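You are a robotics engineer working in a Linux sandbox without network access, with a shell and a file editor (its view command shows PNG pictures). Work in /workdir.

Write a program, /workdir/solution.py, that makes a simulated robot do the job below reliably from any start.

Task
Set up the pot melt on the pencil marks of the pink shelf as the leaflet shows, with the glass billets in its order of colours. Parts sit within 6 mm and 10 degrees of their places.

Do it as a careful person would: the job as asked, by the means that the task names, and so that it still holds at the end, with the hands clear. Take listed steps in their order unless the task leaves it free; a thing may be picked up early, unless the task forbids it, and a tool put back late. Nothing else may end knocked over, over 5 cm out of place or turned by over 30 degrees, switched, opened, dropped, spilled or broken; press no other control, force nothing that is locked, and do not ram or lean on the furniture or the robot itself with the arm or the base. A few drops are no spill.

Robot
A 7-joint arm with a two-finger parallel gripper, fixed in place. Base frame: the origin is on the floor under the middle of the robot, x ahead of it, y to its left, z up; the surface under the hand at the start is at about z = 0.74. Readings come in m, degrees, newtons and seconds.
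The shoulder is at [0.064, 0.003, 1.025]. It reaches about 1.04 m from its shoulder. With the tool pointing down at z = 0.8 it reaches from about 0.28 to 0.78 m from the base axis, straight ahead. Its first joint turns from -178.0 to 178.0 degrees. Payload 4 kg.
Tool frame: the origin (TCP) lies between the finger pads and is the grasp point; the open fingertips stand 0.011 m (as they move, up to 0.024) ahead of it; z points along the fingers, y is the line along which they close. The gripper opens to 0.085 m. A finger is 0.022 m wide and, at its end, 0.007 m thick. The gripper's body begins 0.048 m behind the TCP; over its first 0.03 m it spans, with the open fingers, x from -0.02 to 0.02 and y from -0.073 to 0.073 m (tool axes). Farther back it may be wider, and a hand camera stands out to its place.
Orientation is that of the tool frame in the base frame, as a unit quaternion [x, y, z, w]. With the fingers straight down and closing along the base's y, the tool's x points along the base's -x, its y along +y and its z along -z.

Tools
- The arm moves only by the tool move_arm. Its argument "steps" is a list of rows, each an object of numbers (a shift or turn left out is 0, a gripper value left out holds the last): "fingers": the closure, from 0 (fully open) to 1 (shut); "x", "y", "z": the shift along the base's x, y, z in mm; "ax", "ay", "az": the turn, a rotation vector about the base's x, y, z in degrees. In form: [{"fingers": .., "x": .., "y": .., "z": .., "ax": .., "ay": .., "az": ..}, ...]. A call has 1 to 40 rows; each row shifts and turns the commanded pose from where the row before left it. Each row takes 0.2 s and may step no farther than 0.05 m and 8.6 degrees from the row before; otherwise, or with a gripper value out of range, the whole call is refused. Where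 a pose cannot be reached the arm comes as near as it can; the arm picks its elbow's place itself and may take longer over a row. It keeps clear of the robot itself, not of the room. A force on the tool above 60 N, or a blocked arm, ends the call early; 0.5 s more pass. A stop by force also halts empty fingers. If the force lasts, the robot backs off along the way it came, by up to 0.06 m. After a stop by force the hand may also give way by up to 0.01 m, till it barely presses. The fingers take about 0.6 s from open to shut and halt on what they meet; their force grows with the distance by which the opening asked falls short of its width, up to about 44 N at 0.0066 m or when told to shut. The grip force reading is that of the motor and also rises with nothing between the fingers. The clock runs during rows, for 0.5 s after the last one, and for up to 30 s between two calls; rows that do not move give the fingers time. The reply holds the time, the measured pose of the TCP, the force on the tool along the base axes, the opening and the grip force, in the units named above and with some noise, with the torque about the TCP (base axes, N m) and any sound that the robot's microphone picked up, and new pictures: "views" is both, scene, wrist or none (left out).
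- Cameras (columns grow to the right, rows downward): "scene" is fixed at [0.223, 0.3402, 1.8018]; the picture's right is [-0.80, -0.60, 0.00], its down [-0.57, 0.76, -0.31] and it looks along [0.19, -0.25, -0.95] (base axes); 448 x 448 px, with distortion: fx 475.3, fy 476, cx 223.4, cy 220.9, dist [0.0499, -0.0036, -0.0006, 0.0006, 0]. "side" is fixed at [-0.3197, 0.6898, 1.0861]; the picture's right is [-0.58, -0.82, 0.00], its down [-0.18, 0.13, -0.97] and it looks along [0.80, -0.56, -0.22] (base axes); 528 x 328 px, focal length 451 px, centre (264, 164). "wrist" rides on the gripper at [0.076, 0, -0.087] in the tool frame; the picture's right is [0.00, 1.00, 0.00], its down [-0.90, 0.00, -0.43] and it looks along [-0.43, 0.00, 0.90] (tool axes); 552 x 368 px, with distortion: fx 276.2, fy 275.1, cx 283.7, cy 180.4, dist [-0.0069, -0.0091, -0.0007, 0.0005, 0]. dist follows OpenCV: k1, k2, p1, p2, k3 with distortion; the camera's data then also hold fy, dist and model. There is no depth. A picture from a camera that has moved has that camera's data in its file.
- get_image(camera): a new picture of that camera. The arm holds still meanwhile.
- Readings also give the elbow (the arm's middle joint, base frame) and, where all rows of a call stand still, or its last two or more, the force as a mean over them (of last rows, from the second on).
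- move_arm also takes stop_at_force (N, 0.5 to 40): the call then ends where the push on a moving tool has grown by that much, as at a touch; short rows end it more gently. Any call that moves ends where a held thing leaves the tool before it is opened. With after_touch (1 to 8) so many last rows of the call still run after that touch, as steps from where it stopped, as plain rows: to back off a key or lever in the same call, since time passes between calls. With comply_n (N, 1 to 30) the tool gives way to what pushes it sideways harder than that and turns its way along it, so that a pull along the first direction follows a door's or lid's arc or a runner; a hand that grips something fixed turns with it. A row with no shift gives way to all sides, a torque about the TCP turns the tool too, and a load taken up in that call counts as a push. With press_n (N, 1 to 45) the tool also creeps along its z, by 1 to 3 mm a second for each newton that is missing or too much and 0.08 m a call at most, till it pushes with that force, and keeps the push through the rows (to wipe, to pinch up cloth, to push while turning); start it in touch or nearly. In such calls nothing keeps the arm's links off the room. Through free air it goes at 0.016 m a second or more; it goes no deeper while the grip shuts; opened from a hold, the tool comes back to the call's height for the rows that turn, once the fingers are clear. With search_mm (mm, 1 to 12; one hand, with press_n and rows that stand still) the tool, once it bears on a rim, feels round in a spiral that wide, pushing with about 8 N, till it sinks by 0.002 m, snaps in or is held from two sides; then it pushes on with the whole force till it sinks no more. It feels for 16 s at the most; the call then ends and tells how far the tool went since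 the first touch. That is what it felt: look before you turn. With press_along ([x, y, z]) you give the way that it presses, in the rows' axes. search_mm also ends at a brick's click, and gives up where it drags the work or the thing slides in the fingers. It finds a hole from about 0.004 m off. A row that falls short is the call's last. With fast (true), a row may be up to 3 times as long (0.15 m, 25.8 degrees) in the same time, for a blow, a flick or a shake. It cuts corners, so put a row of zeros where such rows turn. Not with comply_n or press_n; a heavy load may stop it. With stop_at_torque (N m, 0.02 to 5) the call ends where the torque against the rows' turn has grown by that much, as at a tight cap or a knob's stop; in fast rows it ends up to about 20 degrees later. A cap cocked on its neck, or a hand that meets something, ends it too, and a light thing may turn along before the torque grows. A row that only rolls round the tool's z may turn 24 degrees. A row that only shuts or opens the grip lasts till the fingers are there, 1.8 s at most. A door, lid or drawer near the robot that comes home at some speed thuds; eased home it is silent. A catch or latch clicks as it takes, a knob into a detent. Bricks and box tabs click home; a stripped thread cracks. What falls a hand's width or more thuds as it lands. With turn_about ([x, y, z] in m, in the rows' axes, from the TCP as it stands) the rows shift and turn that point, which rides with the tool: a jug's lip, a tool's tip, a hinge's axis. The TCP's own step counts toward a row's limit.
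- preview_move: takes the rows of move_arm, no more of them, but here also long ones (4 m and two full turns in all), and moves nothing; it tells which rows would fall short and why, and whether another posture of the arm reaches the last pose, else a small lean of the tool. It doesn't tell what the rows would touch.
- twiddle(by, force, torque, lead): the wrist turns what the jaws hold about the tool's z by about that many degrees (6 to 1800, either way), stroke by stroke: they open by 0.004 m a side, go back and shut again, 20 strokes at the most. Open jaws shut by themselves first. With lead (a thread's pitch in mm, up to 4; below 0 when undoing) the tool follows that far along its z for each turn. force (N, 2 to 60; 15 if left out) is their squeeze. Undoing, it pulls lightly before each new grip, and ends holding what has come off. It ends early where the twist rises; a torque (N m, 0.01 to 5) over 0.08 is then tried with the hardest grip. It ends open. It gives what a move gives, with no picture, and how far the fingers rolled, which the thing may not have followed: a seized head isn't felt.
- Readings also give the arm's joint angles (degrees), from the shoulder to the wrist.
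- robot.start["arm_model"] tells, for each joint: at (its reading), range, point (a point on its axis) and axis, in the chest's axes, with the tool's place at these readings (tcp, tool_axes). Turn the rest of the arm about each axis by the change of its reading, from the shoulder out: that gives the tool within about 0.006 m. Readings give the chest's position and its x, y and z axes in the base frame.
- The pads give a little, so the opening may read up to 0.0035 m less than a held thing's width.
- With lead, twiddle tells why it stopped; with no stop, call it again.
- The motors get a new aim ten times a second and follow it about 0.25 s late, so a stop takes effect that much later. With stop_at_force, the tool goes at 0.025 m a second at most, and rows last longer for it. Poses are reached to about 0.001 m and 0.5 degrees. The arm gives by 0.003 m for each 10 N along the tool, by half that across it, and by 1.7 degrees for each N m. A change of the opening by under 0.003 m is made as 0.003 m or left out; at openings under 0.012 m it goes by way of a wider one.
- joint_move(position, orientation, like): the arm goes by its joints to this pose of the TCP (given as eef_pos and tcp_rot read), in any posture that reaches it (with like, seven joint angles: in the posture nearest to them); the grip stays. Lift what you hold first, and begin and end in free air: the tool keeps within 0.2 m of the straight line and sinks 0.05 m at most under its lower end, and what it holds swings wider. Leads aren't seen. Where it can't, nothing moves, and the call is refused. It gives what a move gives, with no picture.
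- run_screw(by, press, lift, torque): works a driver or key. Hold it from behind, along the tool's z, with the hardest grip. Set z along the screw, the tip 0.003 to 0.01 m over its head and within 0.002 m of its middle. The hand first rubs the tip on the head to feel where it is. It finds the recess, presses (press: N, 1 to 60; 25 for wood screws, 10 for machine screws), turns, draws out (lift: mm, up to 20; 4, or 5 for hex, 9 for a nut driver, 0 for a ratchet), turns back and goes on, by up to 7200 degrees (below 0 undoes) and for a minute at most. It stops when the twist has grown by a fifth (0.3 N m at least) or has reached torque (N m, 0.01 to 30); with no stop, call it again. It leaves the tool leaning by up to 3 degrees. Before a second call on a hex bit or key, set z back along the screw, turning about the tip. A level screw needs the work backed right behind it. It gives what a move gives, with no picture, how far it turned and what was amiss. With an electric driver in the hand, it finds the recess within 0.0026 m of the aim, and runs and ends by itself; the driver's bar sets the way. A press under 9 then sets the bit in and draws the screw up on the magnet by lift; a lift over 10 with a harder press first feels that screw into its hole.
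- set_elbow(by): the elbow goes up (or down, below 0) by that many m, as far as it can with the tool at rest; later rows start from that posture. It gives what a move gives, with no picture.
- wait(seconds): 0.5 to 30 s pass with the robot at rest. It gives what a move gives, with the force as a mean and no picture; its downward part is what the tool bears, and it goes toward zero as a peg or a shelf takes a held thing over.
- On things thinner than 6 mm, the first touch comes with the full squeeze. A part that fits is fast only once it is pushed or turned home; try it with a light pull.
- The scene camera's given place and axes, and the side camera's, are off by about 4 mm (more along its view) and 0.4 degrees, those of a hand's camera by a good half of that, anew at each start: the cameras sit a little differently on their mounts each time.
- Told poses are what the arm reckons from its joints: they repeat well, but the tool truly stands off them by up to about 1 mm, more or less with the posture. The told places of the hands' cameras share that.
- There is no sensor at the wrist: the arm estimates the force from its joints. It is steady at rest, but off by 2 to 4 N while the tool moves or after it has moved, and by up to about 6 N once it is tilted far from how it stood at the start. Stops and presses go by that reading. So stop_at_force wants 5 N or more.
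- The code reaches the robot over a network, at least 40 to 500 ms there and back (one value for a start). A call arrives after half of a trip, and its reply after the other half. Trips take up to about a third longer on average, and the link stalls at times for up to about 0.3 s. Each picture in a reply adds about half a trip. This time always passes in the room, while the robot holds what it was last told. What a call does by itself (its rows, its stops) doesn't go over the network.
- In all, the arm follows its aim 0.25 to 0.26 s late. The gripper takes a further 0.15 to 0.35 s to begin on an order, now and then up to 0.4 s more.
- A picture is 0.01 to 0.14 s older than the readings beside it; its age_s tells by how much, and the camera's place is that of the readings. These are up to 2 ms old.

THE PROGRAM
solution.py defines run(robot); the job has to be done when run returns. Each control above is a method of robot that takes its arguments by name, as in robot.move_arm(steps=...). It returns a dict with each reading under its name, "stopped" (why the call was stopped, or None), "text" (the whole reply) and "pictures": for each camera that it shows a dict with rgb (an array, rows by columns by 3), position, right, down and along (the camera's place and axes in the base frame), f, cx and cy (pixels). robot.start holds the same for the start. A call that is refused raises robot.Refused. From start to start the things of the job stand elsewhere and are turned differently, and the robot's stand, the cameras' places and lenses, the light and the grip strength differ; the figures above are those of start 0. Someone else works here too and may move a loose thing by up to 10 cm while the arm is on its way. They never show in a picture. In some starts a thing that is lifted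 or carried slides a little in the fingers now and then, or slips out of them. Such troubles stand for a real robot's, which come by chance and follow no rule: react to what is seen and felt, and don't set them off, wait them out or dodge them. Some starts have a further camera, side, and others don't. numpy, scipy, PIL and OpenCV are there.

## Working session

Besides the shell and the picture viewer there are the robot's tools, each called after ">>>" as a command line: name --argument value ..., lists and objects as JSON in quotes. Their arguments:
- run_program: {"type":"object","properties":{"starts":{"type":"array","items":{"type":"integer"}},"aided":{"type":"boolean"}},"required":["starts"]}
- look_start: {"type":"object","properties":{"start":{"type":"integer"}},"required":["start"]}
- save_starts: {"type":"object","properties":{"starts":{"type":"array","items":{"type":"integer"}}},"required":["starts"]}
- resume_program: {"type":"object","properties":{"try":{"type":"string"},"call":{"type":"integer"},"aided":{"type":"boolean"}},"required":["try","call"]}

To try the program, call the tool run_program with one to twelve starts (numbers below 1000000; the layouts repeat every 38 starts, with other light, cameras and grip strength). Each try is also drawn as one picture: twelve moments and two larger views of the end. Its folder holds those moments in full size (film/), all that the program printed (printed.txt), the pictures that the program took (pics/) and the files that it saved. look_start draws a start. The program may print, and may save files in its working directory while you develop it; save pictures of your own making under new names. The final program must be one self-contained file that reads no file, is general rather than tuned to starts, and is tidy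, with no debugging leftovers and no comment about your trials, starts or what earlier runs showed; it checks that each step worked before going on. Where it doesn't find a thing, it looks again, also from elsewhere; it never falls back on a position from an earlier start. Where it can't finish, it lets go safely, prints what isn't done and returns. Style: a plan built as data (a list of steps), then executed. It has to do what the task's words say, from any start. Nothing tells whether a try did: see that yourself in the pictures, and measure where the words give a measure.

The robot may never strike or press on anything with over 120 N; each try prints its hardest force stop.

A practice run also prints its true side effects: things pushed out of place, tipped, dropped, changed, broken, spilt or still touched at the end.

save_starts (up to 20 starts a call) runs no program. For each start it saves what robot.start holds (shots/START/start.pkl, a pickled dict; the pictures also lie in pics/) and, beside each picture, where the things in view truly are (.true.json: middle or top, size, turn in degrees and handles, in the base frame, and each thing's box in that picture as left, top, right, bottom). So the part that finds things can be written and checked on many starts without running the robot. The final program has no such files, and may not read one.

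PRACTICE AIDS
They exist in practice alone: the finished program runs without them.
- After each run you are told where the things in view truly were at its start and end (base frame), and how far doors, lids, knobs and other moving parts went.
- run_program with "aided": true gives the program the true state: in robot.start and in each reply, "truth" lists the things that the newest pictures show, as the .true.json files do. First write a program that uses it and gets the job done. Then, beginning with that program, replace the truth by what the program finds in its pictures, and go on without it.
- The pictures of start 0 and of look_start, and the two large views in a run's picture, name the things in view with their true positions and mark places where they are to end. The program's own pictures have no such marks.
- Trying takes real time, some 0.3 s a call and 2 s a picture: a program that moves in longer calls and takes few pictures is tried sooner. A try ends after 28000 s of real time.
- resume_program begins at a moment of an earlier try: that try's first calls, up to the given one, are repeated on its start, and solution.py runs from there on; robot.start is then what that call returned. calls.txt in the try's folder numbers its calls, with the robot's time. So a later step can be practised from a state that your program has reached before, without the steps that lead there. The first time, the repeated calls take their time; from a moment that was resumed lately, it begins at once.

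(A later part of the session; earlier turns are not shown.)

>>> run_program --starts '[103,104,105,106,107,108,109,110]' --aided true

```text
start 103: the program ran to its end; ended at 495 s after 279 calls; force stops 0; side effects: none; picture: runs/010_start103/film.png
truly, at the start (base frame, m): marked melt shelf middle [0.416, 0.309, 0.747], turned 44.0 degrees; steel melt ring middle [0.115, 0.411, 0.752], turned -119.0 degrees; fibre liner middle [0.484, 0.094, 0.759], turned -39.0 degrees; square shelf prop middle [0.156, 0.592, 0.765], turned -5.0 degrees; square shelf prop middle [0.087, 0.609, 0.765], turned -99.0 degrees; square shelf prop middle [0.604, 0.247, 0.765], turned -87.0 degrees; square shelf prop middle [0.329, 0.138, 0.765], turned 28.0 degrees; bridge bar middle [0.27, 0.526, 0.746], turned 52.0 degrees; bridge bar middle [0.36, 0.711, 0.746], turned 167.0 degrees; four-well crucible middle [0.752, 0.22, 0.755], turned -165.0 degrees; teal glass billet middle [0.58, 0.046, 0.764], turned 87.0 degrees; white glass billet middle [0.289, 0.214, 0.764], turned -102.0 degrees; red glass billet middle [0.66, 0.037, 0.764], turned 84.0 degrees; yellow glass billet middle [0.559, -0.062, 0.764], turned 84.0 degrees; pot melt leaflet middle [0.595, 0.523, 0.873], turned -44.0 degrees
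truly, at the end (base frame, m): marked melt shelf middle [0.416, 0.309, 0.747], turned 44.0 degrees; steel melt ring middle [0.415, 0.31, 0.766], turned -74.0 degrees; fibre liner middle [0.416, 0.31, 0.773], turned 46.0 degrees; square shelf prop middle [0.32, 0.321, 0.779], turned -135.0 degrees; square shelf prop middle [0.405, 0.405, 0.779], turned 135.0 degrees; square shelf prop middle [0.515, 0.294, 0.779], turned 134.0 degrees; square shelf prop middle [0.429, 0.212, 0.779], turned 44.0 degrees; bridge bar middle [0.374, 0.265, 0.81], turned -135.0 degrees; bridge bar middle [0.46, 0.35, 0.81], turned 44.0 degrees; four-well crucible middle [0.417, 0.309, 0.831], turned -136.0 degrees; teal glass billet middle [0.386, 0.279, 0.847], turned 134.0 degrees; white glass billet middle [0.406, 0.298, 0.847], turned -136.0 degrees; red glass billet middle [0.426, 0.318, 0.847], turned 45.0 degrees; yellow glass billet middle [0.447, 0.339, 0.847], turned -45.0 degrees; pot melt leaflet middle [0.595, 0.523, 0.873], turned -44.0 degrees
036 lean [0.0, 0.0, 82.0] pic 50
[411]    gripped 0.018 err [-0.5, 0.1, 0.0] tilt 0
[416]    inhand [0.0, 0.1, 1.0] [-0.2, 0.0, -0.0] err [-0.1, 0.6, -0.2] tilt 0 pic 52
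[426]    down [-0.1, -0.4, -0.9] [1.0, -1.6, 1.8] stop
[429]    result [0.1, -0.3, 0.0] 1.1 err [0.2, -0.8, -0.0] tilt 0
[429] pick white billet cost 0.4 gap 0.036 lean [-4.0, -3.0, 33.0] pic 54
[443]    gripped 0.018 err [0.7, 0.0, 0.0] tilt 0
[446]    inhand [0.2, -0.0, -0.6] [-0.1, 0.6, -0.0] err [1.0, 0.2, 0.4] tilt 0 pic 56
[457]    down [-0.0, 0.0, 0.3] [-0.4, -0.2, 2.2] stop
[460]    result [-0.7, -0.6, 0.0] 1.4 err [-0.3, 0.4, 0.0] tilt 0
[460] pick teal billet cost 0.0 gap 0.036 lean [0.0, 0.0, -8.0] pic 58
[471]    gripped 0.018 err [-0.3, 0.4, 0.0] tilt 0
[474]    inhand [0.0, 0.4, -0.4] [-0.7, 0.4, 0.0] err [0.1, 0.2, 2.5] tilt 0 pic 60
[483]    down [0.3, -0.1, 3.0] [-0.6, 0.3, 3.5] stop
[486]    result [-0.1, 0.3, -0.0] 0.9 err [0.2, 0.2, 0.1] tilt 0
[486] inspect pic 62
RESULT undone []
cpu 22 pics 64

start 104: the program ran to its end; ended at 588 s after 308 calls; force stops 0; side effects: none; picture: runs/010_start104/film.png
truly, at the start (base frame, m): marked melt shelf middle [0.299, 0.379, 0.747], turned -136.0 degrees; steel melt ring middle [0.091, 0.51, 0.752], turned 100.0 degrees; fibre liner middle [0.498, 0.239, 0.759], turned 140.0 degrees; square shelf prop middle [0.012, 0.693, 0.765], turned -70.0 degrees; square shelf prop middle [-0.071, 0.553, 0.765], turned 102.0 degrees; square shelf prop middle [0.633, 0.255, 0.765], turned -26.0 degrees; square shelf prop middle [0.537, -0.034, 0.765], turned 75.0 degrees; bridge bar middle [0.16, 0.629, 0.746], turned -134.0 degrees; bridge bar middle [0.246, 0.665, 0.746], turned 52.0 degrees; four-well crucible middle [0.541, 0.052, 0.755], turned -46.0 degrees; teal glass billet middle [0.517, 0.378, 0.764], turned 24.0 degrees; white glass billet middle [0.602, 0.359, 0.764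], turned -96.0 degrees; red glass billet middle [0.418, 0.042, 0.764], turned 152.0 degrees; yellow glass billet middle [0.644, 0.07, 0.764], turned -70.0 degrees
truly, at the end (base frame, m): marked melt shelf middle [0.299, 0.379, 0.747], turned -136.0 degrees; steel melt ring middle [0.3, 0.379, 0.766], turned 126.0 degrees; fibre liner middle [0.299, 0.378, 0.773], turned 163.0 degrees; square shelf prop middle [0.288, 0.477, 0.779], turned -46.0 degrees; square shelf prop middle [0.201, 0.393, 0.779], turned 134.0 degrees; square shelf prop middle [0.397, 0.363, 0.779], turned -46.0 degrees; square shelf prop middle [0.309, 0.281, 0.779], turned 44.0 degrees; bridge bar middle [0.255, 0.338, 0.81], turned -136.0 degrees; bridge bar middle [0.341, 0.421, 0.81], turned 44.0 degrees; four-well crucible middle [0.299, 0.379, 0.831], turned 44.0 degrees; teal glass billet middle [0.329, 0.408, 0.847], turned -46.0 degrees; white glass billet middle [0.309, 0.389, 0.847], turned -136.0 degrees; red glass billet middle [0.289, 0.371, 0.847], turned -135.0 degrees; yellow glass billet middle [0.269, 0.35, 0.847], turned 134.0 degrees; pot melt leaflet middle [0.532, 0.641, 0.873], turned -48.0 degrees
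036 lean [0.0, 0.0, -34.0] pic 55
[489]    gripped 0.0181 err [-1.4, 0.4, 0.0] tilt 0
[492]    inhand [0.2, 0.5, 0.8] [-0.8, 0.7, 0.2] err [-0.9, -1.1, -0.4] tilt 0 pic 57
[504]    down [-0.2, -0.2, -0.4] [1.8, -1.1, 0.7] stop
[507]    result [0.2, 1.7, 0.0] 0.6 err [1.1, 0.8, -0.0] tilt 0
[507] pick white billet cost 0.0 gap 0.036 lean [0.0, 0.0, 46.0] pic 59
[524]    gripped 0.0181 err [1.3, 0.3, 0.0] tilt 0
[528]    inhand [-0.1, 0.4, -0.9] [-0.7, -0.2, 0.1] err [0.8, -0.8, 0.3] tilt 0 pic 61
[540]    down [-0.0, 0.2, 0.6] [0.1, 0.5, 1.1] stop
[544]    result [-0.4, 0.8, 0.0] 1.6 err [0.5, -0.3, 0.0] tilt 0
[544] pick teal billet cost 0.0 gap 0.036 lean [0.0, 0.0, 75.0] pic 63
[558]    gripped 0.0181 err [1.0, 0.1, 0.0] tilt 0
[562]    inhand [-0.4, 0.1, -0.4] [-0.1, -0.6, 0.0] err [0.1, -0.2, 0.0] tilt 0 pic 65
[575]    down [-0.0, -0.3, 0.3] [1.2, -0.7, 3.6] stop
[578]    result [0.4, 0.2, 0.0] 0.8 err [1.3, -0.2, 0.0] tilt 0
[578] inspect pic 67
RESULT undone []
cpu 18 pics 69

start 105: the program ran to its end; ended at 542 s after 353 calls; force stops 0; side effects: none; picture: runs/010_start105/film.png
truly, at the start (base frame, m): marked melt shelf middle [0.484, 0.401, 0.747], turned -47.0 degrees; steel melt ring middle [0.178, 0.52, 0.752], turned -38.0 degrees; fibre liner middle [0.628, 0.163, 0.759], turned -44.0 degrees; square shelf prop middle [0.31, 0.478, 0.765], turned -108.0 degrees; square shelf prop middle [0.407, 0.546, 0.765], turned 79.0 degrees; square shelf prop middle [0.404, 0.235, 0.765], turned 129.0 degrees; square shelf prop middle [0.712, 0.075, 0.765], turned 147.0 degrees; bridge bar middle [0.284, 0.62, 0.746], turned 22.0 degrees; bridge bar middle [0.348, 0.668, 0.746], turned 51.0 degrees; four-well crucible middle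 [0.793, 0.304, 0.755], turned -134.0 degrees; teal glass billet middle [0.763, 0.084, 0.764], turned -19.0 degrees; white glass billet middle [0.676, 0.249, 0.764], turned 11.0 degrees; red glass billet middle [0.669, 0.336, 0.764], turned -156.0 degrees; yellow glass billet middle [0.804, 0.159, 0.764], turned -178.0 degrees
truly, at the end (base frame, m): marked melt shelf middle [0.484, 0.401, 0.747], turned -47.0 degrees; steel melt ring middle [0.483, 0.401, 0.766], turned 75.0 degrees; fibre liner middle [0.482, 0.401, 0.773], turned 80.0 degrees; square shelf prop middle [0.387, 0.393, 0.779], turned -47.0 degrees; square shelf prop middle [0.501, 0.498, 0.779], turned 133.0 degrees; square shelf prop middle [0.468, 0.304, 0.779], turned 43.0 degrees; square shelf prop middle [0.581, 0.409, 0.779], turned -137.0 degrees; bridge bar middle [0.444, 0.445, 0.81], turned -47.0 degrees; bridge bar middle [0.524, 0.357, 0.81], turned -47.0 degrees; four-well crucible middle [0.483, 0.401, 0.831], turned -47.0 degrees; teal glass billet middle [0.456, 0.431, 0.847], turned -47.0 degrees; white glass billet middle [0.475, 0.41, 0.847], turned 43.0 degrees; red glass billet middle [0.494, 0.39, 0.847], turned -137.0 degrees; yellow glass billet middle [0.512, 0.37, 0.847], turned -137.0 degrees; pot melt leaflet middle [0.674, 0.643, 0.873], turned -42.0 degrees
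an [0.0, 0.0, 90.0] pic 59
[449]    gripped 0.018 err [-0.1, -0.0, 0.0] tilt 0
[454]    inhand [0.0, -0.2, 0.9] [0.4, -0.1, -0.0] err [-0.1, -0.1, -0.4] tilt 0 pic 61
[466]    down [0.7, -0.3, -0.7] [1.0, 0.5, -0.8] stop
[469]    result [1.5, -1.0, -0.0] 0.7 err [0.8, -1.6, 0.0] tilt 0
[469] pick white billet cost 0.0 gap 0.036 lean [0.0, 0.0, 77.0] pic 63
[482]    gripped 0.018 err [0.3, -0.2, 0.0] tilt 0
[486]    inhand [-0.0, 0.1, -0.6] [-0.1, 0.2, 0.1] err [-0.3, 0.9, 0.8] tilt 0 pic 65
[499]    down [0.1, 0.1, 0.5] [0.4, 1.3, 2.0] stop
[502]    result [0.7, -0.7, -0.0] 0.2 err [0.3, -0.8, -0.0] tilt 0
[502] pick teal billet cost 0.4 gap 0.036 lean [4.0, -2.0, -28.0] pic 67
[515]    gripped 0.018 err [-0.9, -1.0, 0.0] tilt 0
[520]    inhand [-0.2, 0.5, 2.8] [-0.6, -0.3, 0.1] err [-1.0, 0.4, -2.5] tilt 1 pic 69
[532]    down [0.2, 0.5, -2.8] [-0.8, 0.4, 2.0] stop
[535]    result [1.6, 0.0, -0.0] 0.3 err [0.5, -0.5, -0.0] tilt 0
[535] inspect pic 71
RESULT undone []
cpu 21 pics 73

start 106: the program ran to its end; ended at 508 s after 318 calls; force stops 0; side effects: none; picture: runs/010_start106/film.png
truly, at the start (base frame, m): marked melt shelf middle [0.454, 0.105, 0.747], turned -94.0 degrees; steel melt ring middle [0.413, 0.332, 0.752], turned -100.0 degrees; fibre liner middle [0.359, -0.112, 0.759], turned 9.0 degrees; square shelf prop middle [0.559, 0.472, 0.765], turned -120.0 degrees; square shelf prop middle [0.473, 0.455, 0.765], turned 27.0 degrees; square shelf prop middle [0.531, -0.15, 0.765], turned -15.0 degrees; square shelf prop middle [0.481, -0.108, 0.765], turned -166.0 degrees; bridge bar middle [0.612, 0.275, 0.746], turned 0.0 degrees; bridge bar middle [0.355, 0.518, 0.746], turned 3.0 degrees; four-well crucible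 middle [0.664, -0.25, 0.755], turned -125.0 degrees; teal glass billet middle [0.413, -0.312, 0.764], turned 152.0 degrees; white glass billet middle [0.43, -0.228, 0.764], turned -81.0 degrees; red glass billet middle [0.59, -0.071, 0.764], turned -122.0 degrees; yellow glass billet middle [0.283, 0.057, 0.764], turned 0.0 degrees; pot melt leaflet middle [0.778, 0.133, 0.873], turned -87.0 degrees
truly, at the end (base frame, m): marked melt shelf middle [0.454, 0.105, 0.747], turned -94.0 degrees; steel melt ring middle [0.453, 0.105, 0.766], turned 165.0 degrees; fibre liner middle [0.454, 0.104, 0.773], turned 125.0 degrees; square shelf prop middle [0.529, 0.04, 0.779], turned -93.0 degrees; square shelf prop middle [0.536, 0.16, 0.779], turned -94.0 degrees; square shelf prop middle [0.373, 0.051, 0.779], turned -4.0 degrees; square shelf prop middle [0.381, 0.171, 0.779], turned -94.0 degrees; bridge bar middle [0.458, 0.165, 0.81], turned -94.0 degrees; bridge bar middle [0.449, 0.045, 0.81], turned -94.0 degrees; four-well crucible middle [0.454, 0.106, 0.831], turned -94.0 degrees; teal glass billet middle [0.456, 0.148, 0.847], turned -94.0 degrees; white glass billet middle [0.455, 0.12, 0.847], turned 86.0 degrees; red glass billet middle [0.453, 0.093, 0.847], turned -4.0 degrees; yellow glass billet middle [0.452, 0.063, 0.847], turned -4.0 degrees; pot melt leaflet middle [0.778, 0.133, 0.873], turned -87.0 degrees
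ean [0.0, 0.0, -25.0] pic 59
[406]    gripped 0.018 err [-1.7, 0.2, 0.0] tilt 0
[411]    inhand [-0.2, 0.2, 3.2] [-0.3, -0.6, 0.0] err [-0.1, -1.9, -3.6] tilt 0 pic 61
[421]    down [0.1, 0.2, -3.2] [0.0, -0.4, 2.3] stop
[424]    result [-0.5, 1.8, -0.0] 1.6 err [-0.8, -0.1, -0.0] tilt 0
[424] pick white billet cost 0.0 gap 0.036 lean [0.0, 0.0, -49.0] pic 63
[442]    gripped 0.018 err [-0.8, 0.2, 0.0] tilt 0
[452]    inhand [0.0, 0.0, 1.0] [0.0, -0.3, 0.0] err [-0.6, -1.4, -0.7] tilt 0 pic 65
[463]    down [0.1, 0.2, -1.2] [-0.6, -0.4, 1.2] stop
[466]    result [0.3, 0.9, 0.0] 0.3 err [-0.2, -0.2, 0.0] tilt 0
[466] pick teal billet cost 0.0 gap 0.036 lean [0.0, 0.0, 9.0] pic 67
[479]    gripped 0.018 err [-2.1, -0.1, 0.0] tilt 0
[484]    inhand [0.2, 0.1, -1.0] [-0.2, 0.8, 0.0] err [0.0, -1.9, 1.1] tilt 1 pic 69
[496]    down [-0.6, -0.3, 0.8] [-0.5, -1.4, 1.1] stop
[498]    result [-0.7, 1.1, 0.0] 0.6 err [-0.1, 0.1, 0.1] tilt 0
[498] inspect pic 71
RESULT undone []
cpu 25 pics 73

start 107: the program ran to its end; ended at 504 s after 309 calls; force stops 0; side effects: none; picture: runs/010_start107/film.png
truly, at the start (base frame, m): marked melt shelf middle [0.43, 0.282, 0.747], turned -49.0 degrees; steel melt ring middle [0.235, 0.423, 0.752], turned 48.0 degrees; fibre liner middle [0.591, 0.156, 0.759], turned 46.0 degrees; square shelf prop middle [0.116, 0.473, 0.765], turned 132.0 degrees; square shelf prop middle [0.096, 0.381, 0.765], turned -36.0 degrees; square shelf prop middle [0.409, 0.076, 0.765], turned -41.0 degrees; square shelf prop middle [0.612, 0.025, 0.765], turned -113.0 degrees; bridge bar middle [0.283, 0.538, 0.746], turned 48.0 degrees; bridge bar middle [0.361, 0.603, 0.746], turned -128.0 degrees; four-well crucible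 middle [0.75, 0.183, 0.755], turned 146.0 degrees; teal glass billet middle [0.506, 0.016, 0.764], turned 141.0 degrees; white glass billet middle [0.618, -0.056, 0.764], turned 25.0 degrees; red glass billet middle [0.681, 0.073, 0.764], turned 25.0 degrees; yellow glass billet middle [0.548, 0.43, 0.764], turned -56.0 degrees
truly, at the end (base frame, m): marked melt shelf middle [0.43, 0.282, 0.747], turned -49.0 degrees; steel melt ring middle [0.43, 0.282, 0.766], turned -2.0 degrees; fibre liner middle [0.429, 0.282, 0.773], turned -43.0 degrees; square shelf prop middle [0.45, 0.379, 0.779], turned 41.0 degrees; square shelf prop middle [0.528, 0.288, 0.779], turned -139.0 degrees; square shelf prop middle [0.332, 0.277, 0.779], turned 40.0 degrees; square shelf prop middle [0.411, 0.187, 0.779], turned -49.0 degrees; bridge bar middle [0.39, 0.327, 0.81], turned -49.0 degrees; bridge bar middle [0.469, 0.237, 0.81], turned 131.0 degrees; four-well crucible middle [0.43, 0.282, 0.831], turned 131.0 degrees; teal glass billet middle [0.403, 0.313, 0.847], turned 131.0 degrees; white glass billet middle [0.42, 0.294, 0.847], turned 41.0 degrees; red glass billet middle [0.44, 0.271, 0.847], turned 41.0 degrees; yellow glass billet middle [0.457, 0.25, 0.847], turned -138.0 degrees; pot melt leaflet middle [0.624, 0.558, 0.873], turned -48.0 degrees
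ean [0.0, 0.0, -70.0] pic 52
[410]    gripped 0.018 err [-0.8, 0.6, 0.0] tilt 0
[414]    inhand [0.2, 0.4, 0.3] [-0.5, 0.5, 0.1] err [-0.9, 0.1, 0.0] tilt 1 pic 54
[422]    down [0.6, -0.0, 0.2] [-0.9, 0.6, 2.0] stop
[426]    result [1.6, -0.3, 0.0] 2.1 err [0.4, -0.0, -0.0] tilt 0
[426] pick white billet cost 0.0 gap 0.036 lean [0.0, 0.0, -60.0] pic 56
[440]    gripped 0.018 err [0.3, -1.4, 0.0] tilt 0
[444]    inhand [-0.2, 0.3, -0.3] [-0.7, -0.1, 0.1] err [0.5, -1.0, 0.2] tilt 1 pic 58
[458]    down [-0.5, 0.3, 0.5] [-0.7, 0.2, -0.2] stop
[461]    result [-0.4, 1.0, -0.0] 0.3 err [0.3, -0.6, 0.0] tilt 0
[461] pick teal billet cost 0.0 gap 0.036 lean [0.0, 0.0, -41.0] pic 60
[476]    gripped 0.018 err [-1.8, 0.7, 0.0] tilt 0
[480]    inhand [-0.4, 0.5, 3.8] [-0.7, -0.4, 0.1] err [-1.4, 0.9, -3.4] tilt 0 pic 62
[493]    down [-0.2, -0.1, -3.8] [-0.5, 0.9, 0.9] stop
[496]    result [1.4, -1.4, -0.0] 0.5 err [0.4, -0.8, 0.1] tilt 0
[496] inspect pic 64
RESULT undone []
cpu 20 pics 66

start 108: the program ran to its end; ended at 1080 s after 595 calls; force stops 0; side effects: none; picture: runs/010_start108/film.png
truly, at the start (base frame, m): marked melt shelf middle [0.364, 0.435, 0.747], turned -45.0 degrees; steel melt ring middle [0.174, 0.55, 0.752], turned -54.0 degrees; fibre liner middle [0.442, 0.191, 0.759], turned 148.0 degrees; square shelf prop middle [0.031, 0.618, 0.765], turned 83.0 degrees; square shelf prop middle [0.067, 0.494, 0.765], turned -154.0 degrees; square shelf prop middle [0.481, 0.313, 0.765], turned -104.0 degrees; square shelf prop middle [0.598, 0.206, 0.765], turned 79.0 degrees; bridge bar middle [0.214, 0.662, 0.746], turned 44.0 degrees; bridge bar middle [0.312, 0.782, 0.746], turned -53.0 degrees; four-well crucible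 middle [0.54, 0.025, 0.755], turned 152.0 degrees; teal glass billet middle [0.689, 0.307, 0.764], turned 12.0 degrees; white glass billet middle [0.334, 0.617, 0.764], turned 161.0 degrees; red glass billet middle [0.34, 0.256, 0.764], turned 123.0 degrees; yellow glass billet middle [0.448, 0.565, 0.764], turned 55.0 degrees; pot melt leaflet middle [0.584, 0.635, 0.873], turned -43.0 degrees
truly, at the end (base frame, m): marked melt shelf middle [0.364, 0.435, 0.747], turned -45.0 degrees; steel melt ring middle [0.365, 0.435, 0.766], turned -100.0 degrees; fibre liner middle [0.364, 0.435, 0.773], turned -126.0 degrees; square shelf prop middle [0.377, 0.533, 0.779], turned 45.0 degrees; square shelf prop middle [0.267, 0.423, 0.779], turned 135.0 degrees; square shelf prop middle [0.351, 0.339, 0.779], turned -45.0 degrees; square shelf prop middle [0.463, 0.449, 0.779], turned 135.0 degrees; bridge bar middle [0.322, 0.478, 0.81], turned -45.0 degrees; bridge bar middle [0.406, 0.393, 0.81], turned 135.0 degrees; four-well crucible middle [0.362, 0.438, 0.831], turned 135.0 degrees; teal glass billet middle [0.689, 0.307, 0.764], turned 12.0 degrees; white glass billet middle [0.372, 0.426, 0.847], turned -45.0 degrees; red glass billet middle [0.449, 0.565, 0.764], turned -34.0 degrees; yellow glass billet middle [0.39, 0.409, 0.847], turned 134.0 degrees; pot melt leaflet middle [0.584, 0.635, 0.873], turned -43.0 degrees
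.6] [-0.7, -0.1, 2.6] stop
[924]    result [-1.3, 1.8, -0.0] 0.6 err [-0.6, 1.4, -2.0] tilt 0
[990]   found [('white billet', 'err [-136.3, -461.5, -98.0] tilt 0')] missing [] pic 137
[990] pick yellow billet cost 0.0 gap 0.036 lean [0.0, 0.0, -13.0] pic 138
Setback: the fingers met something on their way to the yellow billet
[1011] inspect pic 140
[1020] pick yellow billet cost 0.0 gap 0.036 lean [0.0, 0.0, -7.0] pic 142
Setback: the fingers met something on their way to the yellow billet
[1036] inspect pic 144
[1045] pick yellow billet cost 0.0 gap 0.036 lean [0.0, 0.0, -8.0] pic 146
Setback: the fingers met something on their way to the yellow billet
[1060] inspect pic 148
[1069] pick yellow billet cost 0.0 gap 0.036 lean [0.0, 0.0, -8.0] pic 150
Setback: the fingers met something on their way to the yellow billet
RESULT undone ['crucible across the bars', 'yellow billet in its well', 'red billet in its well', 'white billet in its well', 'teal billet in its well']
cpu 33 pics 152

start 109: the program ran to its end; ended at 472 s after 319 calls; force stops 0; side effects: none; picture: runs/010_start109/film.png
truly, at the start (base frame, m): marked melt shelf middle [0.445, 0.089, 0.747], turned 6.0 degrees; steel melt ring middle [0.427, 0.345, 0.752], turned -149.0 degrees; fibre liner middle [0.388, -0.129, 0.759], turned -87.0 degrees; square shelf prop middle [0.306, 0.497, 0.765], turned 90.0 degrees; square shelf prop middle [0.288, 0.31, 0.765], turned 160.0 degrees; square shelf prop middle [0.416, -0.228, 0.765], turned -170.0 degrees; square shelf prop middle [0.511, -0.126, 0.765], turned 44.0 degrees; bridge bar middle [0.418, 0.556, 0.746], turned -81.0 degrees; bridge bar middle [0.61, 0.351, 0.746], turned -13.0 degrees; four-well crucible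 middle [0.571, -0.144, 0.755], turned -89.0 degrees; teal glass billet middle [0.65, -0.132, 0.764], turned 42.0 degrees; white glass billet middle [0.397, -0.274, 0.764], turned 156.0 degrees; red glass billet middle [0.482, -0.076, 0.764], turned -6.0 degrees; yellow glass billet middle [0.611, 0.166, 0.764], turned 176.0 degrees; pot melt leaflet middle [0.788, 0.17, 0.873], turned -81.0 degrees
truly, at the end (base frame, m): marked melt shelf middle [0.445, 0.089, 0.747], turned 6.0 degrees; steel melt ring middle [0.444, 0.088, 0.766], turned -144.0 degrees; fibre liner middle [0.444, 0.088, 0.773], turned -42.0 degrees; square shelf prop middle [0.497, 0.173, 0.779], turned 95.0 degrees; square shelf prop middle [0.378, 0.162, 0.779], turned -84.0 degrees; square shelf prop middle [0.514, 0.02, 0.779], turned 6.0 degrees; square shelf prop middle [0.394, 0.006, 0.779], turned -174.0 degrees; bridge bar middle [0.507, 0.096, 0.81], turned 6.0 degrees; bridge bar middle [0.387, 0.083, 0.81], turned 6.0 degrees; four-well crucible middle [0.448, 0.09, 0.831], turned 6.0 degrees; teal glass billet middle [0.407, 0.087, 0.847], turned 96.0 degrees; white glass billet middle [0.433, 0.088, 0.847], turned -174.0 degrees; red glass billet middle [0.463, 0.091, 0.847], turned -84.0 degrees; yellow glass billet middle [0.489, 0.094, 0.847], turned -84.0 degrees; pot melt leaflet middle [0.788, 0.17, 0.873], turned -81.0 degrees
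1.2, 0.9, 0.0] tilt 0
[385] pick white billet cost 0.0 gap 0.036 lean [0.0, 0.0, 15.0] pic 56
[397]    gripped 0.018 err [0.2, -0.2, 0.0] tilt 0
[400]    inhand [0.0, -0.2, 0.4] [0.3, 0.1, -0.1] err [1.1, 0.4, -0.5] tilt 0 pic 58
[407]    down [-0.1, -0.5, -0.6] [-2.0, -0.2, -0.6] stop
[410]    result [-0.4, 0.1, 0.0] 0.8 err [1.1, 0.6, -0.0] tilt 0
[410] pick teal billet cost 0.0 gap 0.036 lean [0.0, 0.0, -32.0] pic 60
[420]    gripped 0.018 err [-0.8, 1.2, 0.0] tilt 0
[424]    inhand [-0.3, -0.3, 4.5] [0.5, -0.3, -0.1] err [-1.8, -0.4, -5.2] tilt 0 pic 62
[433]    inhand [-0.2, 0.5, -0.8] [-0.8, -0.2, 0.1] err [-2.5, 0.0, -3.6] tilt 0 pic 63
[439]    inhand [0.4, -0.3, -0.1] [0.4, 0.6, -0.1] err [-1.3, -0.4, -4.0] tilt 1 pic 64
[450]    inhand [0.3, 0.1, -0.5] [-0.1, 0.6, 0.0] err [-1.7, -0.3, -3.0] tilt 0 pic 65
[462]    down [-0.3, 0.9, -3.0] [-1.5, 0.6, 1.0] stop
[464]    result [1.6, 1.7, 0.0] 1.5 err [0.2, 0.3, -0.1] tilt 0
[464] inspect pic 67
RESULT undone []
cpu 22 pics 69

start 110: the program ran to its end; ended at 536 s after 382 calls; force stops 0; side effects: none; picture: runs/010_start110/film.png
truly, at the start (base frame, m): marked melt shelf middle [0.494, -0.103, 0.747], turned -87.0 degrees; steel melt ring middle [0.32, 0.134, 0.752], turned -96.0 degrees; fibre liner middle [0.33, -0.343, 0.759], turned 77.0 degrees; square shelf prop middle [0.493, 0.351, 0.765], turned -38.0 degrees; square shelf prop middle [0.606, 0.154, 0.765], turned -84.0 degrees; square shelf prop middle [0.28, -0.074, 0.765], turned -36.0 degrees; square shelf prop middle [0.411, -0.572, 0.765], turned 14.0 degrees; bridge bar middle [0.473, 0.157, 0.746], turned -18.0 degrees; bridge bar middle [0.561, 0.176, 0.746], turned -3.0 degrees; four-well crucible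 middle [0.717, -0.413, 0.755], turned -28.0 degrees; teal glass billet middle [0.52, -0.295, 0.764], turned -96.0 degrees; white glass billet middle [0.449, -0.418, 0.764], turned -97.0 degrees; red glass billet middle [0.477, -0.516, 0.764], turned 82.0 degrees; yellow glass billet middle [0.348, -0.501, 0.764], turned 56.0 degrees
truly, at the end (base frame, m): marked melt shelf middle [0.495, -0.103, 0.747], turned -87.0 degrees; steel melt ring middle [0.494, -0.106, 0.766], turned 177.0 degrees; fibre liner middle [0.494, -0.106, 0.773], turned -160.0 degrees; square shelf prop middle [0.571, -0.039, 0.779], turned 3.0 degrees; square shelf prop middle [0.42, -0.167, 0.779], turned -177.0 degrees; square shelf prop middle [0.415, -0.048, 0.779], turned 3.0 degrees; square shelf prop middle [0.576, -0.159, 0.779], turned 3.0 degrees; bridge bar middle [0.491, -0.043, 0.81], turned -87.0 degrees; bridge bar middle [0.497, -0.164, 0.81], turned -87.0 degrees; four-well crucible middle [0.495, -0.104, 0.831], turned -88.0 degrees; teal glass billet middle [0.494, -0.061, 0.847], turned -88.0 degrees; white glass billet middle [0.495, -0.089, 0.847], turned -88.0 degrees; red glass billet middle [0.496, -0.118, 0.847], turned 2.0 degrees; yellow glass billet middle [0.498, -0.146, 0.847], turned 91.0 degrees; pot melt leaflet middle [0.758, -0.095, 0.873], turned -85.0 degrees
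n [0.0, 0.0, 47.0] pic 62
[455]    gripped 0.0181 err [0.4, 1.0, 0.0] tilt 0
[461]    inhand [-0.3, -0.2, 1.2] [0.3, -0.7, -0.1] err [0.5, 0.9, -1.1] tilt 0 pic 64
[471]    down [-0.2, 0.6, -1.4] [-0.7, 0.0, 4.1] stop
[474]    result [0.1, -0.0, 0.0] 2.6 err [0.6, 1.1, 0.0] tilt 0
[474] pick white billet cost 0.0 gap 0.036 lean [0.0, 0.0, -50.0] pic 66
[484]    gripped 0.0181 err [1.2, -0.5, 0.0] tilt 0
[488]    inhand [-0.3, -0.4, -0.1] [0.5, -0.6, -0.2] err [1.2, 0.5, -0.2] tilt 0 pic 68
[500]    down [0.3, 0.1, 0.0] [1.5, -1.6, 4.3] stop
[502]    result [-0.3, 0.3, -0.0] 0.9 err [0.3, 0.1, -0.0] tilt 0
[502] pick teal billet cost 0.0 gap 0.036 lean [0.0, 0.0, -63.0] pic 70
[514]    gripped 0.0181 err [0.2, -0.5, 0.0] tilt 0
[517]    inhand [-0.2, -0.2, -0.3] [0.3, -0.3, -0.1] err [0.6, -0.2, 1.6] tilt 0 pic 72
[527]    down [0.4, -0.2, 3.4] [0.9, -1.3, 3.2] stop
[530]    result [0.5, -0.6, -0.0] 1.7 err [0.9, -0.9, -0.0] tilt 0
[530] inspect pic 74
RESULT undone []
cpu 22 pics 76
```

```bash
cd /workdir && cut -c1-220 runs/010_start108/printed.txt | grep -v '^\s*$'
```

```text
[12]   found 1 missing ['leaflet', 'crucible', 'bridge bar', 'fibre liner'] pic 0
[50] mount [1.2, -0.5, -2.1] [0.1, 0.2, -0.2] err [-0.3, -0.1, 0.0] tilt 0
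[50]   found 14 missing [] pic 8
[66] ['teal', 'white', 'red', 'yellow']
[66] pick steel ring cost 0.0 gap 0.021 lean [0.0, 0.0, 18.0] pic 10
[80]    gripped 0.0033 err [-0.9, 0.4, 0.5] tilt 0
[83]    inhand [0.2, -0.4, 1.4] [-0.5, 0.2, 0.1] err [-0.6, 0.5, -0.7] tilt 1 pic 12
[95]    down [-0.2, 0.3, -0.3] [1.1, 1.2, -2.6] stop
[98]    result [0.8, 0.0, 0.2] 0.4 err [-0.4, -0.1, 0.7] tilt 0
[98] pick fibre liner cost 0.0 gap 0.022 lean [0.0, 0.0, -87.0] pic 14
[113]    gripped 0.0044 err [-0.4, -0.7, 0.0] tilt 0
[116]    inhand [0.6, -0.5, -1.4] [0.0, -0.1, -0.4] err [0.4, 0.1, 0.8] tilt 0 pic 16
[128]    down [-0.3, 0.3, 0.8] [1.2, -0.4, 1.9] stop
[132]    result [-0.8, -0.5, -0.3] 2.7 err [-0.2, -0.3, -0.1] tilt 0
[132] pick prop cost 0.0 gap 0.043 lean [0.0, 0.0, 26.0] pic 18
[146]    gripped 0.0253 err [-0.7, -0.2, 0.0] tilt 0
[149]    inhand [-0.4, 0.0, -1.0] [0.4, -0.8, -0.0] err [0.3, -0.7, 1.1] tilt 0 pic 20
[159]    down [0.6, 0.2, 0.9] [1.4, 0.2, 0.3] stop
[163]    result [0.5, 0.4, 0.0] 1.7 err [-0.3, -0.5, 0.0] tilt 0
[163] pick prop cost 0.0 gap 0.043 lean [0.0, 0.0, -51.0] pic 22
[177]    gripped 0.0249 err [-0.9, 0.4, 0.0] tilt 0
[180]    inhand [-0.1, 0.0, 1.9] [-0.1, -0.3, -0.0] err [-0.9, -1.3, -1.6] tilt 0 pic 24
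[192]    down [-0.4, -0.3, -1.5] [0.6, -0.5, 1.2] stop
[195]    result [-0.5, 0.4, -0.0] 0.9 err [-0.4, -0.3, -0.0] tilt 0
[195] pick prop cost 0.0 gap 0.043 lean [0.0, 0.0, -11.0] pic 26
[212]    gripped 0.0249 err [0.1, 1.0, 0.0] tilt 0
[216]    inhand [-0.5, 0.0, -0.9] [0.1, -0.8, -0.1] err [0.3, 0.0, 1.3] tilt 0 pic 28
[223]    down [0.2, 0.0, 1.0] [0.5, 0.7, 0.4] stop
[226]    result [0.0, 0.8, -0.0] 0.2 err [-0.6, 0.3, -0.0] tilt 0
[226] pick prop cost 0.0 gap 0.043 lean [0.0, 0.0, -28.0] pic 30
[242]    gripped 0.0249 err [-0.6, 0.2, 0.0] tilt 0
[246]    inhand [-0.3, -0.2, 0.8] [0.3, -0.4, -0.1] err [-0.9, -0.3, -1.0] tilt 0 pic 32
[255]    down [0.1, 0.1, -0.8] [1.2, 0.0, 0.6] stop
[259]    result [0.5, 1.1, 0.0] 0.5 err [-0.2, -0.2, 0.0] tilt 0
[259] pick bridge bar cost 0.0 gap 0.038 lean [0.0, 0.0, 57.0] pic 34
[274]    gripped 0.02 err [0.5, 0.3, 0.0] tilt 0
[278]    inhand [-0.0, -0.6, 0.8] [-0.4, -0.5, 0.1] err [-0.4, -0.2, -1.0] tilt 0 pic 36
[289]    down [0.3, -0.1, -0.4] [0.2, 1.3, 2.2] stop
[292]    result [0.4, -0.1, -0.0] 0.4 err [-0.3, 0.2, -0.0] tilt 0
[292] pick bridge bar cost 2.1 gap 0.038 lean [20.0, -14.0, 145.0] pic 38
[310]    gripped 0.02 err [-1.0, -1.2, 0.0] tilt 0
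[318]    inhand [-0.6, -0.3, 0.5] [0.0, -0.4, 0.0] err [-0.3, -0.0, -0.4] tilt 0 pic 40
[327]    down [-0.1, -0.2, 0.3] [1.1, 0.7, 1.4] stop
[331]    result [-0.1, 0.3, 0.0] 0.3 err [0.0, 0.8, 0.0] tilt 0
[331] pick crucible cost 0.0 gap 0.056 lean [0.0, 0.0, -31.0] pic 42
[343]    gripped 0.0381 err [0.4, 0.1, 0.0] tilt 0
[348]    inhand [0.4, -0.2, 0.6] [-0.5, 0.5, 0.2] err [-0.3, -0.3, -0.5] tilt 0 pic 44
[359]    down [-0.4, 0.4, -0.3] [0.1, -0.4, -2.4] stop
[362]    result [-0.6, 0.6, 0.0] 0.4 err [0.2, -0.5, 0.0] tilt 0
[362] pick yellow billet cost 0.0 gap 0.036 lean [0.0, 0.0, 90.0] pic 46
[374]    gripped 0.018 err [-0.3, 0.8, 0.0] tilt 0
[378]    inhand [-0.3, -0.0, -0.1] [0.0, -0.6, -0.0] err [0.7, 0.5, 0.4] tilt 1 pic 48
[392]    down [0.3, -0.2, 0.2] [0.8, -0.7, 2.0] stop
[396]    result [-1.0, -0.2, 0.0] 2.1 err [-0.8, 0.5, -0.1] tilt 0
[396] pick red billet cost 0.0 gap 0.036 lean [0.0, 0.0, 79.0] pic 50
[411]    gripped 0.018 err [0.6, -0.7, 0.0] tilt 0
[414]    inhand [-0.3, -0.3, 2.3] [0.4, -0.4, -0.1] err [0.1, -0.3, -2.4] tilt 0 pic 52
[423]    down [-0.3, -0.0, 0.0] [0.0, -0.9, 0.7] stop
[426]    result [0.1, 2.0, 0.0] 6.8 err [-0.4, -0.5, -1.7] tilt 0
[426] pick white billet cost 0.0 gap 0.036 lean [0.0, 0.0, 95.0] pic 54
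[438]    gripped 0.018 err [-0.6, 0.1, 0.0] tilt 0
[441]    inhand [0.1, 0.1, 0.1] [-0.3, 0.2, 0.0] err [-1.6, 1.3, 0.3] tilt 6 pic 56
[455]    down [-0.7, 0.3, 2.1] [-0.3, -0.2, -0.6] stop
[458]    result [1.7, 0.3, 0.0] 0.5 err [-0.1, -0.0, -1.6] tilt 0
[458] pick red billet cost 0.0 gap 0.036 lean [6.0, -2.0, 75.0] pic 58
[472]    gripped 0.018 err [1.1, 0.1, -1.7] tilt 0
[473]    inhand [-0.2, -0.0, -0.7] [0.2, -0.4, -0.0] err [0.4, -0.5, -1.4] tilt 5 pic 60
[487]    down [-0.4, 0.4, 0.6] [1.0, 2.6, 0.9] stop
[490]    result [1.5, 2.9, 0.0] 7.0 err [0.2, 0.9, -1.7] tilt 0
[490] pick red billet cost 0.0 gap 0.036 lean [6.0, -0.0, 88.0] pic 62
[504]    gripped 0.018 err [0.8, 0.3, -1.7] tilt 0
[510]    inhand [-0.1, -0.1, -0.1] [0.2, -0.1, -0.0] err [-0.8, 0.3, -2.4] tilt 0 pic 64
[522]    down [0.2, 0.0, -2.3] [-0.1, 1.5, 0.8] stop
[526]    result [-0.3, 0.7, -0.0] 0.4 err [-1.3, 0.7, -0.0] tilt 0
[526] pick white billet cost 0.0 gap 0.036 lean [6.0, -1.0, 80.0] pic 66
[534]   LOST white billet [357.5, 448.2, 845.4] pic 67 track err [-1.5, -1.8, -1.6] tilt 0
Setback: the white billet or a thing next to it is not where it was
[543] inspect pic 68
[580]   found [('white billet', 'err [-98.3, -484.0, -98.0] tilt 0')] missing [] pic 76
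[580] pick yellow billet cost 0.0 gap 0.036 lean [0.0, 0.0, -6.0] pic 77
[596]    gripped 0.018 err [0.1, 0.6, -0.1] tilt 0
[601]    inhand [-0.1, -0.0, 0.1] [0.0, 0.0, -0.0] err [0.6, 0.1, -0.4] tilt 1 pic 79
[613]    down [0.5, 0.2, -0.2] [-0.3, -0.3, 0.4] stop
[617]    result [-1.7, -0.0, -0.0] 0.3 err [-1.0, 0.1, -0.0] tilt 0
[617] pick crucible cost 0.0 gap 0.056 lean [-0.0, 0.0, 80.0] pic 81
[622]   LOST white billet [260.7, -34.0, 749.0] pic 81 track err [-98.3, -484.0, -98.0] tilt 0
[634]    gripped 0.0381 err [0.5, -0.1, -0.9] tilt 0
[640]    inhand [-0.3, -0.1, -0.1] [0.2, -0.1, -0.5] err [-0.5, 0.1, -0.7] tilt 1 pic 83
[649]    down [-0.4, 0.2, -0.8] [0.5, 0.1, -2.4] stop
[652]    result [-0.3, 0.3, 0.0] 0.5 err [-0.5, 0.2, 0.0] tilt 0
[716] pick yellow billet cost 0.0 gap 0.036 lean [0.0, 0.0, -44.0] pic 98
[733]    gripped 0.018 err [-1.6, 0.2, -0.0] tilt 0
[738]    inhand [-0.1, -0.4, 2.6] [0.6, -0.1, -0.1] err [-1.2, -1.0, -3.2] tilt 1 pic 100
[748]    down [0.7, -0.7, 5.7] [-0.1, -0.5, -0.3] stop
[751]    result [0.4, 2.6, 0.0] 1.3 err [-0.3, 0.6, -0.0] tilt 0
[802]   found [('white billet', 'err [-137.2, -460.0, -98.0] tilt 0')] missing [] pic 112
[802] pick red billet cost 0.0 gap 0.036 lean [-0.0, -0.0, -89.0] pic 113
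[822]    gripped 0.018 err [-1.5, 1.0, -0.0] tilt 0
[828]    inhand [0.3, -0.0, -0.1] [-0.0, 0.6, 0.0] err [1.5, -0.8, 0.1] tilt 0 pic 115
[835]    inhand [0.1, -0.0, 0.2] [-0.1, 0.2, -0.0] err [0.9, -0.9, 0.4] tilt 7 pic 116
[843]    inhand [0.0, -0.2, 0.1] [0.2, 0.1, -0.1] err [1.2, -1.0, -0.3] tilt 7 pic 117
Setback: the red billet would not go into its place
[855]    inhand [-0.4, 0.0, -0.6] [-0.1, -0.6, -0.0] err [-1.3, 1.1, 0.1] tilt 1 pic 118
[866]    down [0.0, 0.2, 0.8] [-0.1, 0.7, 0.2] stop
[866]   LOST red billet [447.5, 566.2, 764.8] pic 118 recover err [-1.5, 1.2, -33.2] tilt 1
[879] inspect pic 119
[887]   found [('red billet', 'err [-0.2, 0.3, 0.0] tilt 0')] missing [] pic 120
[887] pick yellow billet cost 0.0 gap 0.036 lean [0.0, -0.0, 78.0] pic 121
[890]   LOST white billet [234.8, -35.0, 749.0] pic 121 track err [-137.2, -460.0, -98.0] tilt 0
[901]    gripped 0.018 err [-0.6, 0.6, -0.0] tilt 0
[908]    inhand [-0.3, 0.1, -0.8] [-0.3, -0.4, 0.1] err [0.0, -0.8, 1.1] tilt 6 pic 123
[921]    down [-0.1, -0.1, 2.6] [-0.7, -0.1, 2.6] stop
[924]    result [-1.3, 1.8, -0.0] 0.6 err [-0.6, 1.4, -2.0] tilt 0
[990]   found [('white billet', 'err [-136.3, -461.5, -98.0] tilt 0')] missing [] pic 137
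[990] pick yellow billet cost 0.0 gap 0.036 lean [0.0, 0.0, -13.0] pic 138
Setback: the fingers met something on their way to the yellow billet
[1011] inspect pic 140
[1020] pick yellow billet cost 0.0 gap 0.036 lean [0.0, 0.0, -7.0] pic 142
Setback: the fingers met something on their way to the yellow billet
[1036] inspect pic 144
[1045] pick yellow billet cost 0.0 gap 0.036 lean [0.0, 0.0, -8.0] pic 146
Setback: the fingers met something on their way to the yellow billet
[1060] inspect pic 148
[1069] pick yellow billet cost 0.0 gap 0.036 lean [0.0, 0.0, -8.0] pic 150
Setback: the fingers met something on their way to the yellow billet
RESULT undone ['crucible across the bars', 'yellow billet in its well', 'red billet in its well', 'white billet in its well', 'teal billet in its well']
cpu 33 pics 152 
```

```bash
cd /workdir && for s in 103 104 105 106 107 109 110; do echo "== $s"; grep -E 'Setback|LOST|found|no grip|inspect|mount|teal.,' runs/010_start$s/printed.txt | cut -c1-200; done
```

```text
== 103
[12]   found 1 missing ['leaflet', 'crucible', 'bridge bar', 'fibre liner'] pic 0
[50] mount [4.1, 1.6, 0.0] [-0.1, 0.4, 0.2] err [-0.0, -0.4, 0.0] tilt 0
[50]   found 14 missing [] pic 8
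[68] ['teal', 'white', 'red', 'yellow']
[486] inspect pic 62
== 104
[16]   found 1 missing ['leaflet', 'crucible', 'bridge bar', 'fibre liner'] pic 1
[58] mount [1.8, -0.4, 2.8] [0.1, -0.1, -0.2] err [0.7, -0.4, 0.0] tilt 0
[58]   found 14 missing [] pic 9
[71] ['teal', 'white', 'red', 'yellow']
[80]   LOST steel ring [92.2, 509.9, 752.5] pic 12 track err [51.2, -50.1, 0.5] tilt 0
Setback: the steel ring or a thing next to it is not where it was
[95]   found [('steel ring', 'err [0.6, -0.1, 0.5] tilt 0')] missing [] pic 14
[578] inspect pic 67
== 105
[14]   found 1 missing ['leaflet', 'crucible', 'bridge bar', 'fibre liner'] pic 1
[48] mount [-0.2, 0.2, -1.1] [-0.1, -0.2, -0.1] err [-0.1, -1.3, 0.0] tilt 0
[48]   found 14 missing [] pic 9
[63] ['teal', 'white', 'red', 'yellow']
Setback: the prop would not go into its place
[211]   LOST prop [405.4, 234.9, 794.8] pic 28 recover err [0.4, 0.9, 15.8] tilt 12
[221] inspect pic 29
[229]   found [('prop', 'err [0.5, -1.5, 0.0] tilt 0')] missing [] pic 30
[535] inspect pic 71
== 106
[12]   found 1 missing ['leaflet', 'crucible', 'bridge bar', 'fibre liner'] pic 0
[47] mount [2.0, 2.6, -3.0] [0.0, -0.2, 0.0] err [-0.8, -0.1, 0.0] tilt 0
[47]   found 13 missing ['leaflet'] pic 8
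[74]   found [('leaflet', 'err [-13.1, -0.9, 8.5] tilt 0')] missing [] pic 11
[80] ['teal', 'white', 'red', 'yellow']
[289]   LOST bridge bar [355.7, 517.6, 746.0] pic 42 track err [85.7, -27.4, 0.0] tilt 0
Setback: the bridge bar or a thing next to it is not where it was
[295] inspect pic 43
[315]   found [('bridge bar', 'err [0.2, -0.3, 0.0] tilt 0')] missing [] pic 46
[498] inspect pic 71
== 107
[18]   found 1 missing ['leaflet', 'crucible', 'bridge bar', 'fibre liner'] pic 2
[56] mount [-1.0, -1.2, -1.9] [-0.2, -0.0, 0.0] err [-0.4, -0.1, 0.0] tilt 0
[56]   found 14 missing [] pic 10
[73] ['teal', 'white', 'red', 'yellow']
[496] inspect pic 64
== 109
[18]   found 1 missing ['leaflet', 'crucible', 'bridge bar', 'fibre liner'] pic 2
[54] mount [-1.6, -2.4, -0.3] [0.0, 0.0, -0.1] err [1.1, 0.4, 0.0] tilt 0
[54]   found 14 missing [] pic 10
[72] ['teal', 'white', 'red', 'yellow']
[464] inspect pic 67
== 110
[13]   found 1 missing ['leaflet', 'crucible', 'bridge bar', 'fibre liner'] pic 1
[48] mount [0.8, 0.5, 0.7] [-0.0, 0.3, 0.0] err [1.1, 0.5, 0.0] tilt 0
[48]   found 13 missing ['leaflet'] pic 9
[72]   found [('leaflet', 'err [-11.8, -0.1, 8.5] tilt 0')] missing [] pic 12
[78] ['teal', 'white', 'red', 'yellow']
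[530] inspect pic 74
```

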